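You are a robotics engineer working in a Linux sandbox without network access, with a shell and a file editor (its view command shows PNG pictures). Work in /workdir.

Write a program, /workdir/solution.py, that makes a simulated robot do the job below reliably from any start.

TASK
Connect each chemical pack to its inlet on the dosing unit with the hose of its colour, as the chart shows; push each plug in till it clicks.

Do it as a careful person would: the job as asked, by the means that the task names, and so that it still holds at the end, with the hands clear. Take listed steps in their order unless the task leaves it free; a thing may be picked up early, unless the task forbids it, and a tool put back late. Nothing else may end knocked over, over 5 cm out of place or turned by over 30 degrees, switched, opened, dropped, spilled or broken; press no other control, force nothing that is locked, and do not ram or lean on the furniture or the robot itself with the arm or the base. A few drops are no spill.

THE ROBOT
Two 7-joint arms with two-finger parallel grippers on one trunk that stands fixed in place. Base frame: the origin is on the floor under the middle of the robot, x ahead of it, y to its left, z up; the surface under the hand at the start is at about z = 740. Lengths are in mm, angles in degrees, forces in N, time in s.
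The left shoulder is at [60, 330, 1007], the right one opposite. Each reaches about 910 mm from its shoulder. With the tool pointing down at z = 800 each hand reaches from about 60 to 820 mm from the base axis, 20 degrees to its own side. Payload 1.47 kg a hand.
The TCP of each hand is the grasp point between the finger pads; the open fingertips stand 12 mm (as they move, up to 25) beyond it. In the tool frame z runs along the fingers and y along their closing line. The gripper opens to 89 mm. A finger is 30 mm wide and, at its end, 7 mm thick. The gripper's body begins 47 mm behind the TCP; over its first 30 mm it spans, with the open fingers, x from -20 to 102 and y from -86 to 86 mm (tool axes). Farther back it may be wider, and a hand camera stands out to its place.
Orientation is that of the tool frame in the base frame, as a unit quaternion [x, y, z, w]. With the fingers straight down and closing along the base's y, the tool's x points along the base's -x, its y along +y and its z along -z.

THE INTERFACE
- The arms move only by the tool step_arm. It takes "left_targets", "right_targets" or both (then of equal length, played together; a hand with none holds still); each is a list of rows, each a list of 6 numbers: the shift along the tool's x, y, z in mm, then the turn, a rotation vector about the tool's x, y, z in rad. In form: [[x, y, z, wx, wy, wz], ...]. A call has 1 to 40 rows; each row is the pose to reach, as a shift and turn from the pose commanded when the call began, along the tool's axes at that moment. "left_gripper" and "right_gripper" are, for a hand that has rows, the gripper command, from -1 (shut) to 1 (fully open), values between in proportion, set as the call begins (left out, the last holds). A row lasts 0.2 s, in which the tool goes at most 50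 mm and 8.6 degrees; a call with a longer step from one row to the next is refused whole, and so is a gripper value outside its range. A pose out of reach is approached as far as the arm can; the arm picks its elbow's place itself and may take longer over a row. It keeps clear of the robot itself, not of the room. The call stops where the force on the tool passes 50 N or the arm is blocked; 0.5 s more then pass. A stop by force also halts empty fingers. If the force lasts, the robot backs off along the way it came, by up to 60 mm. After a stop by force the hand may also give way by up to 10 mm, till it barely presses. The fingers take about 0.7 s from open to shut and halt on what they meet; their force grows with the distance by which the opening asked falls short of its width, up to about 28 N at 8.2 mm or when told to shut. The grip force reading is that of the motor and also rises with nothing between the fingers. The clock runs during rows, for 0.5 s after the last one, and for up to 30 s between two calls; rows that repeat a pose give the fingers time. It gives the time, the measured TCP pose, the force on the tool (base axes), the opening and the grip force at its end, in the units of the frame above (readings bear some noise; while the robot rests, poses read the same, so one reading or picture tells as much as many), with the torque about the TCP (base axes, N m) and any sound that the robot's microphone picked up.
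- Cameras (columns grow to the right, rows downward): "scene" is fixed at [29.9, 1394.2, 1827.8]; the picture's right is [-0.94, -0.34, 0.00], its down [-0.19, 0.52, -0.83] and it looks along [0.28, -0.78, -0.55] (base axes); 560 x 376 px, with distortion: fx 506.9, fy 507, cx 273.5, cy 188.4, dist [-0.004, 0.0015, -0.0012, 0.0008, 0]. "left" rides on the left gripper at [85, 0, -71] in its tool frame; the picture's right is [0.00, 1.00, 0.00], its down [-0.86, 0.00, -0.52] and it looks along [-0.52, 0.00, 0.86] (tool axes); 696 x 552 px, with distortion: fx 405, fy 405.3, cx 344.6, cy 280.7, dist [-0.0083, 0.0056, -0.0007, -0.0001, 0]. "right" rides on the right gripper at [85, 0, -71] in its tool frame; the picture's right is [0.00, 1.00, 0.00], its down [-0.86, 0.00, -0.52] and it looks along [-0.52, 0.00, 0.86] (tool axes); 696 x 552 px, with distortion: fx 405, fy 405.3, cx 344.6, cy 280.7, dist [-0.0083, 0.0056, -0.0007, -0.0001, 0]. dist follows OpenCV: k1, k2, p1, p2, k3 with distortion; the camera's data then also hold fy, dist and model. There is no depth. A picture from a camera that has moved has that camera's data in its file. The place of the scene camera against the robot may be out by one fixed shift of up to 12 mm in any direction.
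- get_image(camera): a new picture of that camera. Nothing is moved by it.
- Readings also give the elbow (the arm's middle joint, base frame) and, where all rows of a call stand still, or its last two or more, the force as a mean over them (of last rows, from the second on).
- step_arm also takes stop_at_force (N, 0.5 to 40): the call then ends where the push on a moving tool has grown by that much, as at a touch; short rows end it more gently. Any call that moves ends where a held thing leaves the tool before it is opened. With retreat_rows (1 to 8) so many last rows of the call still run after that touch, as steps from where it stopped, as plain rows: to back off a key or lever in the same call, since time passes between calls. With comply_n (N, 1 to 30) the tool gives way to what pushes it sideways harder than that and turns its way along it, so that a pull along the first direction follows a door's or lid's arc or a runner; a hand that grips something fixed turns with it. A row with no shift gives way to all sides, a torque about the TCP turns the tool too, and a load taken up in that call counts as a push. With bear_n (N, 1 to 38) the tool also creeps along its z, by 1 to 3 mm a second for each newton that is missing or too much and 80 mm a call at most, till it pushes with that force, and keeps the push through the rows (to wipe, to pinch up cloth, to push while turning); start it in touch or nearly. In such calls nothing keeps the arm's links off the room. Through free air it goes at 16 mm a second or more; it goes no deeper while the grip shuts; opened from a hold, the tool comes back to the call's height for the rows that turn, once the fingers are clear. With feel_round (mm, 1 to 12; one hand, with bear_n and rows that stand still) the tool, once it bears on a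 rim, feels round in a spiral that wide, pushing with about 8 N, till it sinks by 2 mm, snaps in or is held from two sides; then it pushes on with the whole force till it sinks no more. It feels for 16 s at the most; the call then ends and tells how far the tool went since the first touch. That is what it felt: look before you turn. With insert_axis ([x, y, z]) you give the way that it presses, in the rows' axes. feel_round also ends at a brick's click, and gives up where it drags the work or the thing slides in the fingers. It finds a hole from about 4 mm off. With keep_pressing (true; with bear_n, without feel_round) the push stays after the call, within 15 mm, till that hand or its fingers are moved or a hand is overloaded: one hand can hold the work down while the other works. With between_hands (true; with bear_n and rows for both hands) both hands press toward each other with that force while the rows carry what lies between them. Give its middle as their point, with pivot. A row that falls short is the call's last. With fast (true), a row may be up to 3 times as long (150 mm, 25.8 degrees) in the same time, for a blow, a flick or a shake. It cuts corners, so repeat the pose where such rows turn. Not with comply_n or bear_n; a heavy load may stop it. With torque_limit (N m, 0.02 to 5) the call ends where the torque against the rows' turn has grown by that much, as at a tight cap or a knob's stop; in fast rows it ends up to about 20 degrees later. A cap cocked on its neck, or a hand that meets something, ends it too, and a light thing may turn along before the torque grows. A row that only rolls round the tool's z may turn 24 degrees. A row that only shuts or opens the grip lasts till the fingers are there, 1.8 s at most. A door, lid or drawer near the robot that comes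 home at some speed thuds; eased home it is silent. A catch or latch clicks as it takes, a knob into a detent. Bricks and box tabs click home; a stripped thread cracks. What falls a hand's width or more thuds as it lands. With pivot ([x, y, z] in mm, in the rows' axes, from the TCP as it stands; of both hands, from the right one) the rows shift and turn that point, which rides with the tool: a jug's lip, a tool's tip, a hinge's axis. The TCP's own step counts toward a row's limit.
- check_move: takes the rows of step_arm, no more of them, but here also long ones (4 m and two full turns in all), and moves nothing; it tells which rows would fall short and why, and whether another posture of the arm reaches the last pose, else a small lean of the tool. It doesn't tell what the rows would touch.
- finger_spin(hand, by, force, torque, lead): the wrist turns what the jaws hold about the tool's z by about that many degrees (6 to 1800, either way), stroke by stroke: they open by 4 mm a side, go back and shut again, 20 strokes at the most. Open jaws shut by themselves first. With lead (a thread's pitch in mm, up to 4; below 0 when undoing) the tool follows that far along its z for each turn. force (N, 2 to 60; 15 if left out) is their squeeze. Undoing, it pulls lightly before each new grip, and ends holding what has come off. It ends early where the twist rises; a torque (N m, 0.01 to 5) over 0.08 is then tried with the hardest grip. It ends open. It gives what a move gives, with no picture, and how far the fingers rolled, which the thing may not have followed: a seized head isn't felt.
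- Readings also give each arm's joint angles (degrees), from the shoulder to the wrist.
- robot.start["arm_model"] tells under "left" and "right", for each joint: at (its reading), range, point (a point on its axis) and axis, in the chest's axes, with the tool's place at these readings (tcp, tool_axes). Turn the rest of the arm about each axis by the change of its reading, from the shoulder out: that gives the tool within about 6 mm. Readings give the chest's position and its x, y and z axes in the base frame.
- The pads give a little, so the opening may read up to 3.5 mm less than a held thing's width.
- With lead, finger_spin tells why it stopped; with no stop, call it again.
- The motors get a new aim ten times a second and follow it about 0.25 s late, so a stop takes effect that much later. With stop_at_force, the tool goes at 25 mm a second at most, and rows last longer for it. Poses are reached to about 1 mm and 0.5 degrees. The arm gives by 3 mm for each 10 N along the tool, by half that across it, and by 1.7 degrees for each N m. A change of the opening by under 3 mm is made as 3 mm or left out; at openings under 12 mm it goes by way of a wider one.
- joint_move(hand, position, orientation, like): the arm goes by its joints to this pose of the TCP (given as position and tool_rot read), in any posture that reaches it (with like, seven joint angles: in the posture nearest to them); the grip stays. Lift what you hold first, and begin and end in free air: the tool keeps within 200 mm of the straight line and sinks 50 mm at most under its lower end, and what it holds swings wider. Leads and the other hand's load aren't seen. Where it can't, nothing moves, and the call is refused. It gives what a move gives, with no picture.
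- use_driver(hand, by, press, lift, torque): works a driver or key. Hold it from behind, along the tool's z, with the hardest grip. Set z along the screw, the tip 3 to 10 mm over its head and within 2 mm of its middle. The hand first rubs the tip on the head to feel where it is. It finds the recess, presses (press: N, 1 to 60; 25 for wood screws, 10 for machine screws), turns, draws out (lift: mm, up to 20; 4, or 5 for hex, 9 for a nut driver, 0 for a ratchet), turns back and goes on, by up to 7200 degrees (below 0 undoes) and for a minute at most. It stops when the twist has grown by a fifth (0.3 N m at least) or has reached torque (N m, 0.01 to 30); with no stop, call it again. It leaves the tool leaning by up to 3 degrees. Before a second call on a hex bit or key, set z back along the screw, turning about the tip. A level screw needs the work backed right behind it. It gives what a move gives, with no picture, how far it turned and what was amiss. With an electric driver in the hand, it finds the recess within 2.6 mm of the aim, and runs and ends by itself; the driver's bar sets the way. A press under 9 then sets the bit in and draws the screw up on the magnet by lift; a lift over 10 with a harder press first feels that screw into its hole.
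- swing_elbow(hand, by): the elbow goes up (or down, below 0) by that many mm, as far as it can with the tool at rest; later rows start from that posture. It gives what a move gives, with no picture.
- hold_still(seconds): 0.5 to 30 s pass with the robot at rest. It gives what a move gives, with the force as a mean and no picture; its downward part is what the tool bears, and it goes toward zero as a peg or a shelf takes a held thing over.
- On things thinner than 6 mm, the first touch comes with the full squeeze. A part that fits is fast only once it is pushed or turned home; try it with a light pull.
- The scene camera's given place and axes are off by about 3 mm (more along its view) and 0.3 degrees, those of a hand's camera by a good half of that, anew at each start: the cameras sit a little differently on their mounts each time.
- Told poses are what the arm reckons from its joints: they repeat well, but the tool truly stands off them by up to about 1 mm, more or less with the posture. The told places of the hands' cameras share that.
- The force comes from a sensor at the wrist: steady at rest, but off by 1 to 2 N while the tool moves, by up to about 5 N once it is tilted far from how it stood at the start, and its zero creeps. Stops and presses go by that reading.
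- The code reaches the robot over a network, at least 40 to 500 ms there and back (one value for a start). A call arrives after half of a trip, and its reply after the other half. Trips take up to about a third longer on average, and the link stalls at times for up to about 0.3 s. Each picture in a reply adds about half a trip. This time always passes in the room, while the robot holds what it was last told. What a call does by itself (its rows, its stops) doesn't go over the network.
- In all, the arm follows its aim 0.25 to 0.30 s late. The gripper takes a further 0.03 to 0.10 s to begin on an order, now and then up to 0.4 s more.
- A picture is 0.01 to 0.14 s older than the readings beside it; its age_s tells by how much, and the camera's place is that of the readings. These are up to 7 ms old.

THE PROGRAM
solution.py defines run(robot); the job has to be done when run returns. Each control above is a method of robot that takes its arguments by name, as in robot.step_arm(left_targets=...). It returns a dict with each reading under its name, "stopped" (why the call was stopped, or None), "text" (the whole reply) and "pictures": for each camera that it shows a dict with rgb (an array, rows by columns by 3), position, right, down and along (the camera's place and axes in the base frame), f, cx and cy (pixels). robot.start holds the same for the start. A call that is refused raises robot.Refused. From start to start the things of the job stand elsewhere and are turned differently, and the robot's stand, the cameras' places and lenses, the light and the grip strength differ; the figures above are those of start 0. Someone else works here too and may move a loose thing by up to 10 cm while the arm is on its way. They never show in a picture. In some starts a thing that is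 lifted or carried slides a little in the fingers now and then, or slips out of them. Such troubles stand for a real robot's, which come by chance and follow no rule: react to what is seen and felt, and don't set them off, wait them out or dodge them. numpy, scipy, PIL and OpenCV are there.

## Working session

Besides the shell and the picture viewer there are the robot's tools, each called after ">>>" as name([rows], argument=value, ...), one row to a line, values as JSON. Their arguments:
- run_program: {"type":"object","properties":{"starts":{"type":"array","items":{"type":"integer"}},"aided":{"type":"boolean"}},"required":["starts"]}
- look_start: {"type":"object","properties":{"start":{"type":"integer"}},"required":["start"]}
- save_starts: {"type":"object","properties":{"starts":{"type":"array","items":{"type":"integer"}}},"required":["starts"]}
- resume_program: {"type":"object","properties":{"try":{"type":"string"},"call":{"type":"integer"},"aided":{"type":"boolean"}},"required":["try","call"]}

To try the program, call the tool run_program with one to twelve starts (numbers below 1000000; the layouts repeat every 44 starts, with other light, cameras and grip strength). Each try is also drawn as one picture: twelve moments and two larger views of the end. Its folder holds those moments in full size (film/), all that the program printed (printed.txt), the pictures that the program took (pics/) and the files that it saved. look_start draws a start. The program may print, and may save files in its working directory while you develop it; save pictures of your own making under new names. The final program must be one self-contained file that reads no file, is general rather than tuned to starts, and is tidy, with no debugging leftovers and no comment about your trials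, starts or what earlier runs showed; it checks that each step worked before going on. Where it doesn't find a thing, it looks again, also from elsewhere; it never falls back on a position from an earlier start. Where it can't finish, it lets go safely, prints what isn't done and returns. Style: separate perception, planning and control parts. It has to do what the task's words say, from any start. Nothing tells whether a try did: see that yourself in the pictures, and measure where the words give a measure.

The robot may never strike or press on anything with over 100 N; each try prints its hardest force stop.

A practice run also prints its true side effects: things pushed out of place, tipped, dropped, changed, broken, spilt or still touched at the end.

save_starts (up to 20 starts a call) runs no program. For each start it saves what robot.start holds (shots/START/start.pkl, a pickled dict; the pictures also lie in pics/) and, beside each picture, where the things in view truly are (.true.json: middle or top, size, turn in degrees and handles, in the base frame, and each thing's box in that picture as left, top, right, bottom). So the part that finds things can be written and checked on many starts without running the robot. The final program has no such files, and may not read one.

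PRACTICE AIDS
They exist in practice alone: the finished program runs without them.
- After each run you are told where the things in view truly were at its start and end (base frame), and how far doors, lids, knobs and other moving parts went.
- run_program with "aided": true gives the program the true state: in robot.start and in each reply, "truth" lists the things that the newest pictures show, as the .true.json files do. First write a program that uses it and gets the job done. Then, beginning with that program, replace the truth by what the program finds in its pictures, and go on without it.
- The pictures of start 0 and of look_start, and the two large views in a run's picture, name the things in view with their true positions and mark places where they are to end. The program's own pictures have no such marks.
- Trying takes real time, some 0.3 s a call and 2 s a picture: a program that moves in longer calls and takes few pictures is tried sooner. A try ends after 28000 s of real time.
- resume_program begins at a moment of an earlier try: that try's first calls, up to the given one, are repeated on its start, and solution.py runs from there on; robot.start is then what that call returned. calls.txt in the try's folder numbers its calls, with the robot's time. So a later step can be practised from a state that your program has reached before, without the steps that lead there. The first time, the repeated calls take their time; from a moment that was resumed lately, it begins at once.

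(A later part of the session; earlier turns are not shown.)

```bash
cd /workdir && cat src/e_job.py
```

```text
# ======================================================================================
# The job
# ======================================================================================

MOST_STEPS = 60
SNAG = 7.0          # the pull at which a carried hose is taken to be caught on something
LOOSE = 5.0         # a plug that stands out so far has come out of its catch


@dataclass
class Hold:
    """A plug in a hand: its socket, its pose in the tool frame, and where it was picked up."""
    hand: str
    socket: Socket
    held: Pose
    origin: Pose
    free: np.ndarray = None     # the force reading just before its tip touched
    trail: list = None          # the tool poses by which it was carried, while it can go back that way

    def tool(self, plug_pose):
        return plug_pose @ self.held.inverse()

    def before(self, back, drop=0.0):
        """The tool pose that has the tip so far before the socket's mouth and below it."""
        return self.tool(self.socket.pose.slid([-back, 0.0, -drop] - TIP))


def between_pads(held):
    """A plug's pose in the tool frame, as the flat pads have to hold it."""
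    along = unit(held.R[:, 0] * [1, 0, 1])
    return Pose(held.p * [1, 0, 1], np.column_stack([along, [0, 1, 0], np.cross(along, [0, 1, 0])]))


class Job:
    def __init__(self, robot):
        self.arms = Arms(robot)
        self.postures = {hand: self.arms.joints(hand) for hand in HANDS}
        self.station = self.planner = None
        self.holds = {}

    # ----------------------------------------------------------------------- moving about

    def routes(self, goals, starts=None, openings=None):
        widths = {hand: round(max(self.arms.opening(hand), (openings or {}).get(hand, 0.0))) for hand in goals}
        return routes(starts or self.arms.aims, goals, self.station, widths)

    def move(self, goals, opening=None, **options):
        """Take hands through the air to their goals."""
        openings = {} if opening is None else dict.fromkeys(goals, opening)
        self.arms.travel(self.routes(goals, openings=openings), openings, **options)

    def take_turn(self, hand, goal, opening=None):
        """Bring one hand to a pose, with the other out of its way."""
        idle = next(other for other in HANDS if other != hand)
        if idle not in self.holds and HANDS[hand] * (goal.p - self.arms.pose(idle).p)[1] < 400.0:
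            self.rise(idle)
            if self.arms.pose(idle).gap(parking(idle))[0] > 20.0:
                self.move({idle: parking(idle)})
        self.move({hand: goal}, opening)

    def rise(self, *hands):
        """Go up over everything on the table."""
        goals = {hand: Pose(np.r_[tool.p[:2], TABLE + 290.0], tool.R)
                 for hand, tool in self.arms.aims.items() if hand in hands and tool.p[2] < TABLE + 260.0}
        if self.station:
            goals = {hand: self.station.backed_off(goal, FULL_OPENING, 30.0) for hand, goal in goals.items()}
        if goals:
            self.arms.play(self.routes(goals))

    def unwind(self, hand):
        """Bring an arm back into the posture that it began in."""
        self.rise(hand)
        home = Pose(np.array([350.0, 230.0 * HANDS[hand], 1120.0]), tool_axes(0.0, 0.0))
        self.arms.repose(hand, home, self.postures[hand])

    # ----------------------------------------------------------------------- the survey

    def find_packs(self):
        """Find the packs' sockets, and on the way how each hand's camera sits."""
        pictures = {hand: [self.arms.now["pictures"][hand]] for hand in HANDS}
        tools = {hand: self.arms.pose(hand) for hand in HANDS}
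        views = [(330, 150, 1000, 24), (340, 290, 980, 24), (300, 220, 1060, 15), (330, 370, 1000, 28), (380, 130, 1040, 12)]
        for count, (x, y, z, tilt) in enumerate(views, 1):
            self.move({hand: Pose(np.array([x, side * y, z], float), tool_axes(side * max(y - 250, 0) / 4, tilt))
                       for hand, side in HANDS.items()}, FULL_OPENING)
            for hand in HANDS:
                pictures[hand].append(self.arms.picture(hand))
            if count < 2:
                continue
            for hand in HANDS:
                self.arms.camera_errors[hand] = camera_error([Shot(p) for p in pictures[hand]], tools[hand])
            packs = locate_packs([Shot(p, self.arms.camera_errors[hand]) for hand in HANDS for p in pictures[hand][1:]])
            if len(packs) == len(COLOURS) and (all(self.arms.camera_errors.values()) or count == len(views)):
                return packs
        raise Trouble("the packs were not all found")

    def survey(self):
        """Find all sockets, and from the chart the inlet of each colour."""
        packs = self.find_packs()
        frame = station_frame(packs.values())
        self.station = Station(frame, [Socket(colour, "pack", Pose(p, frame.R)) for colour, p in packs.items()])
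        out = np.abs(frame.local(list(packs.values()))[:, 1]).mean()
        shots = []
        for side_step in (30.0, -80.0):
            self.move({hand: self.station.pose(110.0, side * (out + side_step), 105.0, 30.0, side * 10.0) for hand, side in HANDS.items()})
            shots += [self.arms.look(hand) for hand in HANDS]
        for colour, point in packs.items():
            near = [shot for shot in shots if abs(frame.local(shot.camera.p)[1] - frame.local(point)[1]) < 200.0]
            found = locate_socket(near, Pose(point, frame.R), PACK_DISC_R)
            packs[colour] = point if found is None else found
        frame = station_frame(packs.values())
        self.station = Station(frame, [Socket(colour, "pack", Pose(p, frame.R)) for colour, p in packs.items()])
        shots = []
        for attempt, (back, side, height) in enumerate(((115.0, 50.0, 100.0), (150.0, 30.0, 115.0), (90.0, 70.0, 95.0))):
            for sign in (1.0, -1.0):
                self.take_turn("left", self.station.pose(back, sign * side, height, 32.0))
                shots.append(self.arms.look("left"))
            self.rise("left")
            self.take_turn("left", self.station.pose(120.0 - 20.0 * attempt, 15.0 * attempt, 380.0 - 15.0 * attempt, 52.0))
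            chart = chart_numbers(self.arms.look("left"), frame)
            inlets = [Pose(p, frame.R) for p in locate_inlets(shots, frame, packs)]
            match = read_chart(chart, [inlet_number(shots, inlet) for inlet in inlets])
            if match:
                self.station.sockets += [Socket(colour, "inlet", inlets[index]) for colour, index in match.items()]
                self.planner = Planner(self.station)
                return
        raise Trouble("the chart could not be matched to the inlets")

    # ----------------------------------------------------------------------- looking at the table

    def loose_plugs(self, shot, middle, reach=400.0):
        """The plugs that a picture shows on the table round a point."""
        seats = [s for s in self.station.sockets if s.state != "empty"]

        def seated(plug):
            return any(np.linalg.norm(shot.project(s.seat.p) - shot.project(plug.pose.p)) * shot.pixel_size(s.seat.p) < 16.0
                       for s in seats if s.colour == plug.colour)

        def lies(plug):
            return self.station.back(plug.pose.p) < TABLE_DEPTH + (9.0 if plug.quality > 0.85 else -2.0)

        colours = [colour for colour in COLOURS if self.station.free_sockets(colour)]
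        plugs = find_plugs(shot, *table_span(self.station.frame, middle, reach, reach), colours)
        return [plug for plug in plugs if lies(plug) and not seated(plug)]

    def look_over(self, again):
        """See the whole table from above; each time that it is asked again, from elsewhere."""
        back, side = ((130.0, 230.0), (150.0, 340.0), (100.0, 160.0))[again % 3]
        self.rise(*HANDS)
        for hand in HANDS:
            if np.abs(self.arms.joints(hand) - self.postures[hand])[[0, 2]].max() > 45.0:
                self.unwind(hand)
        self.move({hand: self.station.pose(back, sign * side, 330.0, -15.0, sign * 8.0) for hand, sign in HANDS.items()}, FULL_OPENING)
        shots, plugs = [self.arms.look(hand) for hand in HANDS], []
        for plug in distinct([plug for shot in shots for plug in self.loose_plugs(shot, shot.camera.p)]):
            if sum(p.colour == plug.colour for p in plugs) < len(self.station.free_sockets(plug.colour)):
                plugs.append(plug)
        return Scene(plugs, shots)

    def look_down(self, grasp, height, aside):
        """A picture from over what a grasp is to take, and so far aside from the station.

        The plugs of other hoses that it does not show are taken to lie where they were last seen.
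        """
        over = Pose(grasp.thing.p + height * UP, tool_axes(tool_angles(grasp.tool.R)[0], -12.0)).slid([-25.0, 0.0, 0.0])
        self.take_turn(grasp.hand, self.station.backed_off(over.shifted(-aside * self.station.frame.R[:, 0]), 30, 15.0), grasp.opening)
        shot = self.arms.look(grasp.hand)
        plugs = self.loose_plugs(shot, grasp.thing.p, 140.0)
        hidden = [plug for plug in self.planner.layout.scene.plugs if plug.colour != grasp.end.socket.colour
                  and not any(p.colour == plug.colour and p.pose.gap(plug.pose)[0] < 25.0 for p in plugs)]
        return Scene(plugs + hidden, [shot])

    def inspect_plug(self, grasp):
        """Look at a plug from close by, in two views; return the grasp that suits it as it lies now."""
        hand, end, colour = grasp.hand, grasp.end, grasp.end.socket.colour
        options = plugging_grasps if grasp.kind == "plug" else shifting_grasps
        for height, aside in ((125.0, 30.0), (150.0, 55.0)):
            scene = self.look_down(grasp, height, aside)
            plug = min((p for p in scene.plugs if p.colour == colour), key=lambda p: p.pose.gap(grasp.thing)[0], default=None)
            if plug is None:
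                continue
            if plug.pose.gap(grasp.thing)[0] > 25.0:
                raise Moved()
            end.plug = plug
            grasp = self.planner.best(g for g in options(self.station, scene, end) if g.hand == hand) or grasp
            self.move({hand: grasp.hover})
            scene.shots.append(self.arms.look(hand))
            fitted = lying_plug(scene.shots, plug)
            if fitted.quality > 0.5:
                plug.pose = fitted.pose
                grasp = self.planner.best(g for g in options(self.station, scene, end) if g.hand == hand)
                if grasp is None:
                    end.socket.misses += 1
                    raise Trouble(f"the {colour} plug is hemmed in")
                return grasp
        raise Trouble(f"the {colour} plug was not made out")

    def inspect_hose(self, grasp):
        """Look at a hose from close by; return the grasp that suits it as it lies now."""
        colour, along = grasp.end.socket.colour, grasp.thing.R[:, 0]
        scene = self.look_down(grasp, 110.0, 0.0)
        stretches = hose_stretches(scene.shots[0], *table_span(self.station.frame, grasp.thing.p, 70.0, 70.0), colour)
        stretches = [(leading(s, along), grasp.beyond - grasp.thing.local(s.p)[0]) for s in stretches if s.gap(grasp.thing)[0] < 40.0]
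        found = self.planner.best(g for g in dragging_grasps(self.station, scene, grasp.end, stretches) if g.hand == grasp.hand)
        if found is None:
            raise Trouble(f"the {colour} hose cannot be pinched there")
        return found

    # ----------------------------------------------------------------------- taking hold and letting go

    def take(self, grasp):
        """Come down round a plug or a hose and shut the fingers on it."""
        hand = grasp.hand
        self.move({hand: grasp.hover}, grasp.opening)
        short = self.arms.descend(hand, grasp.tool)
        if short > 2.5:
            raise Trouble("the fingers came down on something")
        if short > 0.0:
            self.arms.nudge(hand, 0.7 * UP)
        self.arms.grip(hand, 0.0)
        if not self.arms.holds(hand, grasp.width):
            raise Trouble(f"the fingers shut to {self.arms.opening(hand):.1f} mm, not on {grasp.width:.0f}")

    def let_go(self, hand):
        self.arms.grip(hand, 28.0)
        self.arms.play({hand: [self.arms.aims[hand].slid([0.0, 0.0, -HOVER])]}, step=12.0)
        self.holds.pop(hand, None)

    def lay_down(self, hand):
        """Set whatever a hand holds on the table under it, and draw back."""
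        tool = self.arms.aims[hand]
        if self.arms.asked[hand] == 0.0 and self.arms.opening(hand) > 3.0 and lowest_point(tool, 18) > 4.0:
            self.arms.descend(hand, tool.shifted((2.0 - lowest_point(tool, 18)) * UP))
        if self.arms.asked[hand] == 0.0 or lowest_point(self.arms.aims[hand], 18) < 50.0:
            self.let_go(hand)

    def relocate(self, grasp):
        """Move an end of a hose to where its plug can be taken for plugging."""
        grasp = self.inspect_hose(grasp) if grasp.kind == "drag" else self.inspect_plug(grasp)
        hand, end = grasp.hand, grasp.end
        place = self.planner.place(end, grasp)
        if place is None:
            raise Trouble(f"there is no room to lay the {end.socket.colour} plug down")
        self.take(grasp)
        down = grasp.tool_for(place.pose)
        up, raised, over = moving_stops(self.station, grasp, place)
        self.arms.travel({hand: [up, raised] + self.routes({hand: over}, {hand: raised})[hand] + [down.shifted(20.0 * UP)]}, stop_at_force=SNAG)
        self.arms.descend(hand, down)
        self.let_go(hand)
        end.socket.misses = 0

    # ----------------------------------------------------------------------- connecting a hose

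    def pick_up(self, grasp):
        try:
            grasp = self.inspect_plug(grasp)
            self.take(grasp)
        except Trouble:
            grasp.end.socket.misses += 1
            raise
        held = between_pads(self.arms.pose(grasp.hand).inverse() @ grasp.thing)
        self.holds[grasp.hand] = Hold(grasp.hand, grasp.end.socket, held, grasp.thing)

    def carry(self, goals):
        """Take the held plugs over these poses, with a little slack in their hose."""
        stops = {hand: [hold.tool(pose) for pose in carry_stops(self.station, self.arms.aims[hand] @ hold.held, goals[hand],
                                                                24.0 / len(goals), hold.socket.snags)]
                 for hand, hold in self.holds.items()}
        paths = {hand: poses[:2] for hand, poses in stops.items()}
        for k in (2, 3):
            legs = self.routes({hand: poses[k] for hand, poses in stops.items()}, {hand: poses[k - 1] for hand, poses in stops.items()})
            paths = {hand: path + legs[hand] for hand, path in paths.items()}
        for hand, hold in self.holds.items():
            hold.trail = paths[hand]
        try:
            self.arms.travel(paths, stop_at_force=SNAG)
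        except Trouble:
            self.check_holds()
            for hold in self.holds.values():
                hold.socket.snags += 1
            raise

    def check_holds(self):
        for hold in self.holds.values():
            if hold.socket.state == "empty" and not self.arms.holds(hold.hand, 2 * BARREL_R):
                raise Trouble(f"the {hold.socket.colour} plug slipped from the {hold.hand} hand")

    def sight(self, hold):
        """From in front of a socket, see how the plug sits in the fingers and where the hole is."""
        hand, socket = hold.hand, hold.socket
        for back, drop, search in ((60.0, 10.0, 9.0), (80.0, 14.0, 16.0), (48.0, 15.0, 16.0)):
            self.move({hand: hold.before(back, drop)}, stop_at_force=SNAG)
            self.check_holds()
            shot, tool = self.arms.look(hand), self.arms.pose(hand)
            plug, hole = held_plug(shot, socket.colour, tool @ hold.held), find_socket(shot, socket.pose, socket.radius, search)
            if plug is not None and hole is not None:
                socket.pose, hold.held = Pose(hole, socket.pose.R), between_pads(tool.inverse() @ plug)
                if self.station.clearance(hold.before(-SPIGOT), 18) < -4.0 or tool_angles(hold.before(0.0).R)[1] > PLUGGING_TILT + 12.0:
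                    raise Trouble(f"the {socket.colour} plug has slid too far in the fingers")
                return
        raise Trouble(f"the {socket.colour} plug and its {socket.kind} were not made out together")

    def depth(self, hold):
        """How far the tip of a held plug is in its socket."""
        return float(hold.socket.pose.local((self.arms.pose(hold.hand) @ hold.held).apply(TIP))[0])

    def push(self, hold, depth, most):
        """Push a held plug so deep into its socket, with at most this force; return whether it got there or clicked."""
        if hold.socket.state != "clicked" and self.arms.push(
                hold.hand, hold.before(-depth), hold.socket.pose.R, hold.held.apply(TIP), hold.free, most):
            hold.socket.state = "clicked"
        return hold.socket.state == "clicked" or self.depth(hold) > depth - 0.5

    def withdraw(self, hold):
        """Draw a held plug out of its socket and back from it."""
        if hold.free is not None:
            self.arms.unload(hold.hand, hold.socket.pose.R, hold.free)
        hold.socket.state = "empty"
        self.arms.travel({hold.hand: [self.arms.aims[hold.hand].shifted(-(self.depth(hold) + 45.0) * hold.socket.pose.R[:, 0])]},
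                         step=4.0, stop_at_force=25.0)

    def enter(self, hold):
        """Put the tip of a held plug so far into its socket that it stays there; if it meets the rim, try a little aside."""
        hand, socket = hold.hand, hold.socket
        for attempt, (aside, up) in enumerate(((0.0, 0.3), (0.0, 1.6), (0.0, -1.0), (1.4, 0.3), (-1.4, 0.3))):
            if attempt:
                self.withdraw(hold)
                self.sight(hold)
            far, near, inside = (hold.before(back).shifted(socket.pose.R @ [0.0, aside, up]) for back in (15.0, 3.0, -7.0))
            self.arms.travel({hand: [far, near]}, stop_at_force=SNAG)
            self.check_holds()
            hold.free = self.arms.force(hand)
            self.arms.play({hand: [inside]}, step=1.5, stop_at_force=6.0)
            if self.push(hold, 7.0, 14.0):
                socket.state = "entered" if socket.state == "empty" else socket.state
                return
        raise Trouble(f"the {socket.colour} plug did not go into its {socket.kind}")

    def press_home(self, hold):
        """Push a plug that has entered its socket till it clicks, and let go of it; one that sticks is entered anew."""
        hand, socket = hold.hand, hold.socket
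        others = Station(self.station.frame, [s if s is not socket else Socket(s.colour, s.kind, s.pose) for s in self.station.sockets])
        for attempt in range(3):
            if socket.state == "clicked" or not self.arms.holds(hand, 2 * BARREL_R):
                break
            if attempt:
                self.withdraw(hold)
                self.sight(hold)
                self.enter(hold)
            self.push(hold, SPIGOT + min(others.clearance(hold.before(-SPIGOT), 18), 3.0), 27.0)
        self.arms.unload(hand, socket.pose.R, hold.free)
        self.let_go(hand)
        for other in self.holds.values():
            other.trail = None

    def connect(self):
        """Carry the held plugs to their sockets, enter them all, and only then push them home.

        If one slips from its hand the other is still plugged, so that the hose cannot fall off the table.
        """
        try:
            holds = list(self.holds.values())
            self.carry({hold.hand: hold.socket.pose.slid([-70.0, 0.0, 0.0] - TIP) for hold in holds})
            self.move({hold.hand: hold.before(60.0, 10.0) for hold in holds}, stop_at_force=SNAG)
            for step in (self.sight, self.enter, self.press_home):
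                for hold in holds:
                    step(hold)
        except Trouble:
            kept = [hold for hold in self.holds.values() if self.arms.holds(hold.hand, 2 * BARREL_R)]
            if len(kept) != 1 or len(self.holds) != 2:
                for hold in kept:
                    hold.socket.misses += 1
                raise
            self.connect_alone(kept[0])

    def connect_alone(self, hold):
        """Go on with one plug after the other was lost."""
        idle = next(hand for hand in HANDS if hand != hold.hand)
        print(f"The {hold.socket.colour} plug slipped from the {idle} hand.")
        self.let_go(idle)
        self.rise(idle)
        self.move({idle: parking(idle)})
        if hold.socket.state == "empty":
            if self.arms.pose(hold.hand).gap(hold.before(0.0))[0] < 30.0:
                self.withdraw(hold)
            self.sight(hold)
            self.enter(hold)
        self.press_home(hold)

    def bring_back(self):
        """Take the held plugs away from the sockets, to where their hose lies quietly on the table."""
        for hold in self.holds.values():
            if self.depth(hold) > -44.0 and self.arms.pose(hold.hand).gap(hold.before(0.0))[0] < 50.0:
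                self.withdraw(hold)
        if all((self.arms.pose(hand) @ hold.held).gap(hold.origin)[0] < 10.0 for hand, hold in self.holds.items()):
            return
        trails = {hand: hold.trail for hand, hold in self.holds.items()}
        if all(trails.values()):
            gaps = np.sum([[pose.gap(self.arms.pose(hand))[0] for pose in trail] for hand, trail in trails.items()], axis=0)
            self.arms.travel({hand: trail[max(gaps.argmin() - 1, 0)::-1] for hand, trail in trails.items()}, stop_at_force=SNAG)
            return
        for hand, hold in self.holds.items():
            rest = laid_out(self.station, hold.socket)
            place = self.planner.place(End(hold.socket, None, rest))
            hold.held = plugging_tool(rest).inverse() @ rest
            self.carry({hand: place.pose if place else rest})

    # ----------------------------------------------------------------------- checking

    def check_socket(self, socket):
        """How far the plug in a socket stands out, seen from close by; None if it does not show.

        A socket is noted as empty only where it was in plain view.
        """
        hand, bare = self.station.hand_for(socket), 0
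        for aside, up in ((0.0, 70.0), (25.0, 60.0), (-25.0, 45.0)):
            self.take_turn(hand, self.station.backed_off(plugging_tool(socket.seat).shifted([0.0, aside, up]), 28, 15.0), 28.0)
            shot = self.arms.look(hand)
            out = plug_standoff(shot, socket.colour, socket.seat)
            if out is not None:
                return out
            bare += is_bare(shot, socket.colour, socket.seat, socket.radius)
        if bare > 1:
            socket.state = "empty"
        return None

    def press_again(self, socket):
        """Take a fresh hold of a plug that is in its socket but has not clicked, and push."""
        hand, out = self.station.hand_for(socket), self.check_socket(socket)
        if socket.state == "empty":
            return
        out = LOOSE if out is None else out
        tool = plugging_tool(socket.seat.slid([-max(out, 0.0) - 2.0, 0.0, 0.0]))
        self.move({hand: tool.slid([0.0, 0.0, -HOVER])})
        if self.arms.descend(hand, tool) > 2.5:
            raise Trouble("the fingers came down on something")
        free = self.arms.force(hand)
        self.arms.grip(hand, 0.0)
        self.holds[hand] = Hold(hand, socket, tool.inverse() @ socket.seat.slid([-out, 0.0, 0.0]), socket.seat, free)
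        self.press_home(self.holds[hand])

    def check_all(self):
        """Look along the station and note every plug that has come out again."""
        self.arms.popped = False
        for hand, side in HANDS.items():
            own, doubtful = [s for s in self.station.sockets if side * self.station.y(s) > 0], []
            for kind in ("pack", "inlet"):
                group = [s for s in own if s.kind == kind]
                middle = np.mean([self.station.y(s) for s in group])
                self.take_turn(hand, self.station.pose(75.0, middle, 165.0, 8.0, side * 8.0), FULL_OPENING)
                shot = self.arms.look(hand)
                doubtful += [s for s in group if s.state == "clicked" and ((out := plug_standoff(shot, s.colour, s.seat)) is None or out > LOOSE)]
            self.rise(hand)
            for socket in doubtful:
                if (self.check_socket(socket) or 0.0) > LOOSE:
                    socket.state = "entered"
                self.rise(*HANDS)

    # ----------------------------------------------------------------------- the whole job

    def next_step(self, again):
        """Do one step towards the end; False if none was found."""
        for socket in self.station.sockets:
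            if socket.state == "entered" and socket.presses < 3:
                socket.presses += 1
                self.press_again(socket)
                return True
        grasps = self.planner.next_grasps(self.look_over(again))
        if grasps and grasps[0].kind != "plug":
            self.planner.moves += grasps
            self.relocate(grasps[0])
        elif grasps:
            for grasp in grasps:
                self.pick_up(grasp)
            self.connect()
        return bool(grasps)

    def make_safe(self):
        """Lay down what the hands hold, and take them clear of everything."""
        for hand, hold in list(self.holds.items()):
            if hold.socket.state == "clicked" or not self.arms.holds(hand, 2 * BARREL_R):
                with suppress(Trouble):
                    self.let_go(hand)
        with suppress(Trouble):
            self.rise(*(hand for hand in HANDS if self.holds and hand not in self.holds))
            if self.holds:
                self.bring_back()
        for hand in HANDS:
            with suppress(Trouble):
                self.lay_down(hand)
        self.holds.clear()
        with suppress(Trouble):
            self.rise(*HANDS)

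    def done(self):
        return self.planner is not None and all(socket.state == "clicked" for socket in self.station.sockets)

    def work(self):
        self.survey()
        idle = 0
        for _ in range(MOST_STEPS):
            try:
                if self.done() or self.arms.popped or idle == 2:
                    self.check_all()
                    if self.done():
                        return
                idle = 0 if self.next_step(idle) else idle + 1
                if idle > 3:
                    return
            except Moved:
                self.make_safe()
            except (Trouble, ValueError) as trouble:      # the latter from a fit to a picture that makes no sense
                print("Trying anew:", trouble)
                self.make_safe()
                if isinstance(trouble, FellShort):
                    for hand in HANDS:
                        with suppress(Trouble):
                            self.unwind(hand)


def run(robot):
    job = Job(robot)
    try:
        job.work()
    except (Trouble, ValueError) as trouble:
        print("Stopped:", trouble)
    job.make_safe()
    if job.done():
        print("All four hoses are connected; all eight plugs clicked.")
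    elif job.planner is None:
        print("Not done: no hose is connected.")
    else:
        print("Not done:", ", ".join(f"the {s.colour} hose at its {s.kind}" for s in job.station.sockets if s.state != "clicked"))
```

```bash
cd /workdir && grep -n "TROUBLE" runs/021_start49/log.txt | head -5; grep -n "^#2[01][0-9]\|^#19[0-9]" runs/021_start49/log.txt | head -70 | cut -c1-260
```

```text
301:#216 TROUBLE joint_move was refused: it found no way there; nothing moved
304:#216 TROUBLE joint_move was refused: it found no way there; nothing moved
307:#216 TROUBLE joint_move was refused: it found no way there; nothing moved
310:#216 TROUBLE joint_move was refused: it found no way there; nothing moved
313:#216 TROUBLE joint_move was refused: it found no way there; nothing moved
263:#190    . r 2 P(479.3 -194.6 811.7|0.2 25.5 -0.1) F [-12.3 -0.6 0.4] o17.7 J 8 5 4 148 -66 6 -104 t396/454  
264:#191    . r 2 P(480.6 -194.4 811.4|-0.1 25.9 0.0) F [-12.5 -0.3 -0.1] o17.7 J 8 5 3 147 -68 6 -102 t398/455  
265:#192    . r 2 P(480.9 -194.4 811.6|-0.0 25.7 0.0) F [-15.5 -0.3 0.0] o17.7 J 8 5 3 148 -66 6 -103 t399/456  
266:#193    . r 2 P(484.9 -194.6 811.7|0.3 25.9 -0.1) F [-10.3 0.5 -3.9] o17.7 J 8 6 3 147 -67 6 -103 t400/458  snap
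267:#193 < push clicked depth 15.68 F [-10.9 0.3 -3.9]
268:#194    . r 2 P(484.6 -194.6 811.5|0.1 26.5 0.1) F [-2.0 1.3 -4.6] o17.7 J 9 6 2 146 -71 5 -99 t402/459  
269:#195    . r 2 P(484.5 -194.6 811.3|0.0 26.8 0.1) F [-1.8 -0.1 -2.9] o17.7 J 9 6 2 146 -73 5 -97 t403/461  
270:#196    . r 3 P(485.2 -194.7 813.5|0.1 27.3 0.2) F [0.4 0.2 0.0] o27.5 J 9 6 2 146 -74 5 -96 t404/462  
271:#197    . r 5 P(457.5 -195.1 866.6|-0.1 27.2 0.2) F [0.6 -0.3 0.1] o27.5 J 14 -10 2 156 -40 10 -125 t406/463  
272:#198    . l 5 P(455.8 100.6 1030.2|0.3 26.9 -0.4) F [-0.4 0.7 0.5] o27.5 J 33 -20 3 135 -20 44 -132 t408/464  
273:#198    . r 5 P(458.0 -194.4 1030.6|0.1 27.1 0.2) F [0.5 0.2 -0.2] o27.5 J 28 -29 -5 143 -19 42 -146 t408/464  
274:#199    . l 8 P(378.9 240.2 1070.5|8.2 -14.8 -0.1) F [-0.5 0.0 -0.5] o88.7 J 30 -18 -15 116 2 95 -156 t411/466  
275:#199    . r 8 P(381.1 -218.4 1069.9|-7.9 -15.0 0.1) F [0.2 0.0 0.1] o88.7 J 31 -16 -13 114 3 94 -154 t411/466  
276:#201 < look_over Scene(y:403,253/87 y:304,-316/-107 r:388,194/87 r:366,-384/-94)
277:#201 tangle r/y@-40
278:#201    . place red pack shift 15.64 (P(352.1 194.3 749.0|87.2 0.0 0.0), 2.38, 28.00, False)
279:#201 order r1 y100
280:#201    . place red pack shift 15.64 (P(352.1 194.3 749.0|87.2 0.0 0.0), 2.38, 28.00, False)
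281:#201 < next_grasps (Grasp(shift red right P(388.4 194.2 772.8|-92.8 -0.3 0.0) c7.6 b0))
282:#202    . l 7 P(329.2 420.2 1100.2|39.9 0.1 -0.0) F [0.0 0.1 0.0] o88.7 J 14 -41 -20 127 -13 92 -142 t416/471  
283:#203    . r 17 P(358.5 170.0 867.9|-92.9 -11.6 -0.1) F [0.7 0.0 -0.1] o22.9 J 47 21 12 110 2 39 -31 t420/473  
284:#205    . r 5 P(353.9 194.9 825.7|-93.3 0.0 24.9) F [0.7 0.3 0.5] o22.9 J 70 30 -3 104 -33 42 5 t423/475  
285:#206 fit table (204, 206) Plug(red P(389.0 192.8 747.6|85.8 4.1 2.2) q0.88) delta P(-0.6 -0.2 -1.4|-0.9 4.0 2.5)
286:#206 < inspect_plug Grasp(shift red right P(381.4 195.1 771.6|-92.9 4.3 18.0) c9.0 b0)
287:#206    . place red pack shift 23.05 (P(352.1 194.3 749.0|85.8 0.0 0.0), 2.40, 28.00, False)
288:#207    . r 2 P(362.2 200.4 827.9|-92.8 4.3 17.9) F [0.4 0.1 0.2] o22.9 J 65 34 1 94 -24 51 -6 t425/478  
289:#208    . r 11 P(378.8 195.7 778.3|-92.8 4.3 17.9) F [0.2 0.1 0.5] o22.9 J 64 40 -0 94 -26 46 -5 t428/479  
290:#209    . r 6 P(382.1 194.7 771.5|-92.8 4.3 17.9) F [0.3 0.4 0.2] o22.9 J 64 40 -0 94 -26 45 -5 t430/481  
291:#209 < descend 0.00
292:#210    . r 3 P(381.9 194.7 771.6|-92.8 4.3 17.9) F [0.3 0.3 0.3] o18.8 J 64 40 -0 94 -26 45 -5 t432/483  
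293:#211    . r 7 P(351.9 194.5 795.2|-94.3 0.3 0.0) F [0.2 0.1 0.1] o18.8 J 52 37 10 95 -8 49 -19 t435/490  
294:#212    . r 3 P(352.0 195.1 782.8|-94.3 0.2 0.1) F [0.5 -0.1 -0.1] o18.8 J 52 38 10 95 -9 48 -19 t437/492  
295:#213    . r 6 P(351.9 194.9 775.3|-94.3 -0.2 -0.1) F [0.5 0.1 0.3] o18.8 J 52 39 10 95 -9 46 -20 t439/495  
296:#213 < descend 0.00
297:#214    . r 3 P(351.8 194.8 775.3|-94.3 -0.1 -0.1) F [0.3 0.0 0.4] o27.5 J 52 39 10 95 -9 46 -20 t441/496  
298:#215    . r 5 P(352.2 194.1 834.7|-94.3 -0.2 -0.1) F [0.4 -0.1 0.0] o27.5 J 51 33 12 94 -8 53 -20 t443/497  
299:#216    . r 6 P(351.7 194.1 1030.7|-94.3 -0.2 -0.1) F [0.3 -0.1 0.4] o27.5 J 51 26 14 73 -6 82 -22 t445/499  
300:#216 > unwind (left)
301:#216 TROUBLE joint_move was refused: it found no way there; nothing moved
302:#216 > make_safe ()
303:#216 > unwind (left)
304:#216 TROUBLE joint_move was refused: it found no way there; nothing moved
305:#216 > make_safe ()
306:#216 > unwind (left)
307:#216 TROUBLE joint_move was refused: it found no way there; nothing moved
308:#216 > make_safe ()
309:#216 > unwind (left)
310:#216 TROUBLE joint_move was refused: it found no way there; nothing moved
311:#216 > make_safe ()
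312:#216 > unwind (left)
313:#216 TROUBLE joint_move was refused: it found no way there; nothing moved
314:#216 > make_safe ()
315:#216 > unwind (left)
316:#216 TROUBLE joint_move was refused: it found no way there; nothing moved
317:#216 > make_safe ()
318:#216 > unwind (left)
319:#216 TROUBLE joint_move was refused: it found no way there; nothing moved
320:#216 > make_safe ()
321:#216 > unwind (left)
322:#216 TROUBLE joint_move was refused: it found no way there; nothing moved
323:#216 > make_safe ()
324:#216 > unwind (left)
325:#216 TROUBLE joint_move was refused: it found no way there; nothing moved
326:#216 > make_safe ()
327:#216 > unwind (left)
328:#216 TROUBLE joint_move was refused: it found no way there; nothing moved
329:#216 > make_safe ()
330:#216 > unwind (left)
331:#216 TROUBLE joint_move was refused: it found no way there; nothing moved
332:#216 > make_safe ()
```

```bash
cd /workdir && sed -n 305,365p runs/021_start73/log.txt | cut -c1-260
```

```text
#206    . r 2 P(486.0 -354.9 814.0|0.1 20.8 -0.2) F [-3.0 0.3 -0.3] o17.6 J 83 -40 -95 147 -82 33 -127 t485/443  
#207    . r 15 P(430.1 -355.2 814.6|0.1 20.9 -0.2) F [0.3 -0.1 -0.5] o17.6 J 67 -39 -84 158 -84 32 -127 t489/448  
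#208    . r 1 P(415.0 -355.5 803.3|-0.0 20.5 -0.1) F [0.1 -0.2 -0.2] o17.6 J 65 -39 -85 160 -87 30 -125 t490/450  
#209 held 209 blue P(-0.6 0.0 -1.2|0.0 1.0 -0.0)
#209 hole 209 [0.0 -0.1 -0.1]
#209 > enter (Hold(right blue-pack@[512.4 -355.0 789.8]:empty P(-0.5 0.0 26.3|-0.0 -21.1 0.0)))
#210    . r 3 P(471.8 -354.7 814.4|0.0 21.2 0.1) F [0.1 0.0 -0.4] o17.6 J 79 -39 -92 150 -83 32 -126 t494/456  
#211    . r 7 P(480.1 -355.2 814.2|0.0 20.8 0.2) F [-4.4 -0.1 -1.7] o17.6 J 82 -40 -94 148 -82 32 -127 t497/459  
#212    . r 2 P(481.1 -355.0 814.2|0.0 20.8 0.2) F [-6.3 -0.2 -0.7] o17.6 J 82 -40 -94 148 -82 32 -127 t498/460  
#213    . r 2 P(483.8 -354.9 814.3|-0.1 20.7 0.1) F [-3.0 -0.2 -3.6] o17.6 J 83 -40 -94 147 -82 32 -127 t499/462  
#213 < push empty depth 9.20 F [-3.1 -0.2 -3.2]
#214    . r 2 P(484.2 -355.0 814.1|0.5 21.0 -0.3) F [-5.7 -0.3 -2.7] o17.6 J 83 -39 -94 147 -82 32 -127 t501/463  
#215    . r 2 P(484.8 -355.1 814.0|-0.1 20.9 -0.1) F [-7.8 -0.8 -3.1] o17.6 J 83 -39 -94 147 -82 32 -126 t502/464  
#216    . r 2 P(485.5 -355.0 814.0|0.3 20.9 -0.1) F [-10.7 -1.4 -2.0] o17.6 J 83 -40 -95 147 -82 32 -127 t504/466  
#217    . r 2 P(486.0 -355.1 814.2|0.2 20.7 -0.0) F [-12.1 -1.4 -2.8] o17.6 J 83 -40 -95 147 -82 33 -127 t505/467  
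#218    . r 2 P(486.5 -355.1 814.3|0.3 20.6 -0.1) F [-14.6 -1.2 -1.9] o17.6 J 84 -40 -95 147 -81 33 -127 t506/468  
#219    . r 2 P(486.5 -354.9 814.0|0.2 20.8 0.1) F [-15.8 -0.9 -3.7] o17.6 J 83 -40 -95 147 -82 32 -127 t508/470  
#220    . r 2 P(488.9 -354.9 814.3|0.1 21.0 -0.0) F [-14.7 -0.6 -4.6] o17.6 J 84 -40 -95 146 -82 32 -127 t509/471  
#220 < push entered depth 14.40 F [-14.8 -0.6 -4.2]
#220 > withdraw (Hold(right blue-pack@[512.4 -355.0 789.8]:entered P(-0.5 0.0 26.3|-0.0 -21.1 0.0)))
#221    . r 2 P(488.7 -354.9 813.4|0.2 22.1 -0.0) F [-2.4 0.6 -2.6] o17.6 J 84 -39 -96 147 -84 31 -125 t511/473  
#222    . r 15 P(429.9 -355.4 813.7|0.2 22.4 -0.0) F [0.2 -0.1 -0.4] o17.6 J 66 -38 -84 158 -87 29 -125 t515/478  
#223    . r 1 P(415.1 -355.2 804.6|-0.4 21.3 -0.0) F [0.3 0.0 -0.4] o17.6 J 64 -38 -84 160 -88 29 -124 t516/480  
#224 held 224 blue P(0.1 0.0 0.2|0.0 0.5 0.0)
#224 hole 224 [0.0 -0.5 -0.1]
#224 > enter (Hold(right blue-pack@[512.4 -355.5 789.7]:empty P(-0.7 -0.0 26.2|-0.0 -21.6 0.0)))
#225    . r 3 P(471.4 -356.0 814.3|0.2 21.9 0.2) F [-0.1 0.1 -0.4] o17.6 J 78 -38 -92 150 -84 30 -126 t520/485  
#226    . r 7 P(478.8 -355.7 814.0|0.1 21.3 0.1) F [-4.7 -1.1 -0.4] o17.6 J 81 -39 -94 148 -83 31 -126 t523/489  
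#227    . r 2 P(481.9 -355.5 814.2|0.1 21.2 0.1) F [-2.2 -0.1 -3.4] o17.6 J 82 -39 -94 148 -82 31 -127 t524/490  
#227 < push empty depth 7.59 F [-2.1 -0.2 -3.0]
#228    . r 2 P(482.5 -355.6 814.1|0.1 21.2 0.1) F [-4.1 -0.3 -2.6] o17.6 J 82 -39 -94 148 -82 31 -127 t526/491  
#229    . r 2 P(482.9 -355.4 814.0|0.1 21.4 -0.2) F [-6.1 -1.1 -3.6] o17.6 J 82 -39 -94 148 -83 31 -126 t527/493  
#230    . r 2 P(483.4 -355.3 814.0|0.1 21.4 -0.2) F [-7.9 -0.6 -3.1] o17.6 J 82 -39 -94 148 -83 31 -126 t528/495  
#231    . r 2 P(484.8 -355.5 814.0|0.1 21.4 -0.1) F [-7.5 -0.5 -3.1] o17.6 J 83 -39 -95 147 -83 31 -126 t530/496  
#232    . r 2 P(485.1 -355.6 813.8|0.0 21.7 0.2) F [-10.5 -1.1 -1.7] o17.6 J 83 -39 -95 147 -83 31 -126 t531/497  
#233    . r 2 P(486.1 -355.1 814.0|0.2 21.3 0.2) F [-13.5 -0.9 -1.9] o17.6 J 83 -39 -95 147 -83 31 -126 t532/499  
#234    . r 2 P(486.6 -355.0 814.1|0.1 21.2 -0.0) F [-16.2 -1.2 -3.0] o17.6 J 83 -39 -95 147 -82 32 -126 t534/500  
#235    . r 2 P(487.0 -354.9 814.1|0.1 21.1 -0.0) F [-17.9 -0.9 -2.3] o17.6 J 84 -39 -95 147 -82 32 -127 t535/502  
#236    . r 2 P(489.1 -355.0 814.1|0.2 21.1 0.1) F [-0.6 -0.1 -1.2] o17.6 J 84 -39 -95 146 -82 32 -127 t537/503 stopped in row 2 (right hand): the force on the tool passed its limit at 50 N (the readings are from after the stop); the commanded pose is now the 
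#236 < push entered depth 14.74 F [-0.5 -0.2 -0.8]
#237    . r 3 P(489.1 -355.0 814.2|0.2 21.1 0.1) F [-0.1 0.0 0.1] o27.7 J 84 -39 -95 146 -82 32 -127 t538/504  
#238    . r 5 P(467.9 -354.6 870.3|0.1 21.1 -0.0) F [0.1 -0.1 0.0] o27.7 J 67 -43 -75 151 -70 40 -136 t541/506  
#238 > press_again (blue-pack@[512.4 -355.5 789.7]:entered)
#239    . l 5 P(460.2 -129.6 1030.0|0.5 25.0 -0.5) F [0.2 -0.5 0.0] o27.7 J 18 19 45 93 -39 64 -105 t543/507  
#240    . l 16 P(328.3 418.8 1099.7|40.0 0.1 0.1) F [-0.3 -0.5 0.2] o27.7 J -10 -38 -5 128 -4 90 -154 t548/509  
#241    . r 1 P(470.9 -356.2 881.0|0.1 25.8 -0.1) F [0.2 0.0 0.1] o27.7 J 63 -44 -73 153 -75 36 -133 t550/511  
#242 standoff 242 blue 0.75
#242 < check_socket 0.75
#243    . r 1 P(456.3 -355.2 865.1|0.2 25.9 -0.2) F [0.2 -0.2 0.2] o27.7 J 61 -43 -74 156 -79 34 -130 t552/512  
#244    . r 11 P(479.8 -355.2 818.8|0.2 26.0 0.1) F [0.1 0.3 0.4] o27.7 J 79 -37 -94 150 -91 26 -120 t555/514  
#245    . r 6 P(483.3 -356.3 810.8|0.2 26.1 0.2) F [-0.1 -0.2 0.0] o27.7 J 82 -37 -97 149 -94 26 -118 t557/515  
#245 < descend 0.00
#246    . r 3 P(482.8 -355.4 811.0|0.2 26.0 0.3) F [-0.8 1.3 0.0] o17.6 J 82 -37 -97 149 -94 26 -118 t559/516  
#246 > press_home (Hold(right blue-pack@[512.4 -355.5 789.7]:entered P(-3.8 0.0 25.7|-0.0 -26.0 0.0)))
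#247    . r 2 P(482.9 -355.3 811.1|0.1 25.8 0.2) F [-5.6 0.2 0.0] o17.6 J 82 -37 -97 149 -93 26 -118 t560/518  
#248    . r 2 P(483.0 -355.3 811.3|0.1 25.7 0.2) F [-8.5 1.0 0.0] o17.6 J 82 -37 -97 149 -93 26 -118 t562/519  
#249    . r 2 P(484.8 -355.2 810.9|0.1 25.7 -0.1) F [-8.9 0.7 -2.3] o17.6 J 83 -37 -97 148 -93 26 -118 t563/521  snap
#249 < push clicked depth 14.91 F [-8.8 0.9 -2.3]
#250    . r 2 P(484.6 -355.2 810.5|0.1 26.3 -0.1) F [-2.4 1.3 -0.2] o17.6 J 82 -37 -97 149 -95 26 -116 t564/522  
#251    . r 3 P(485.4 -355.5 811.4|0.1 26.3 -0.1) F [0.0 -0.1 0.0] o27.7 J 82 -37 -97 148 -94 26 -117 t567/524  
#252    . r 6 P(458.2 -355.5 864.7|0.1 26.3 -0.1) F [0.1 -0.1 -0.3] o27.7 J 61 -41 -74 156 -78 32 -130 t569/525  
```

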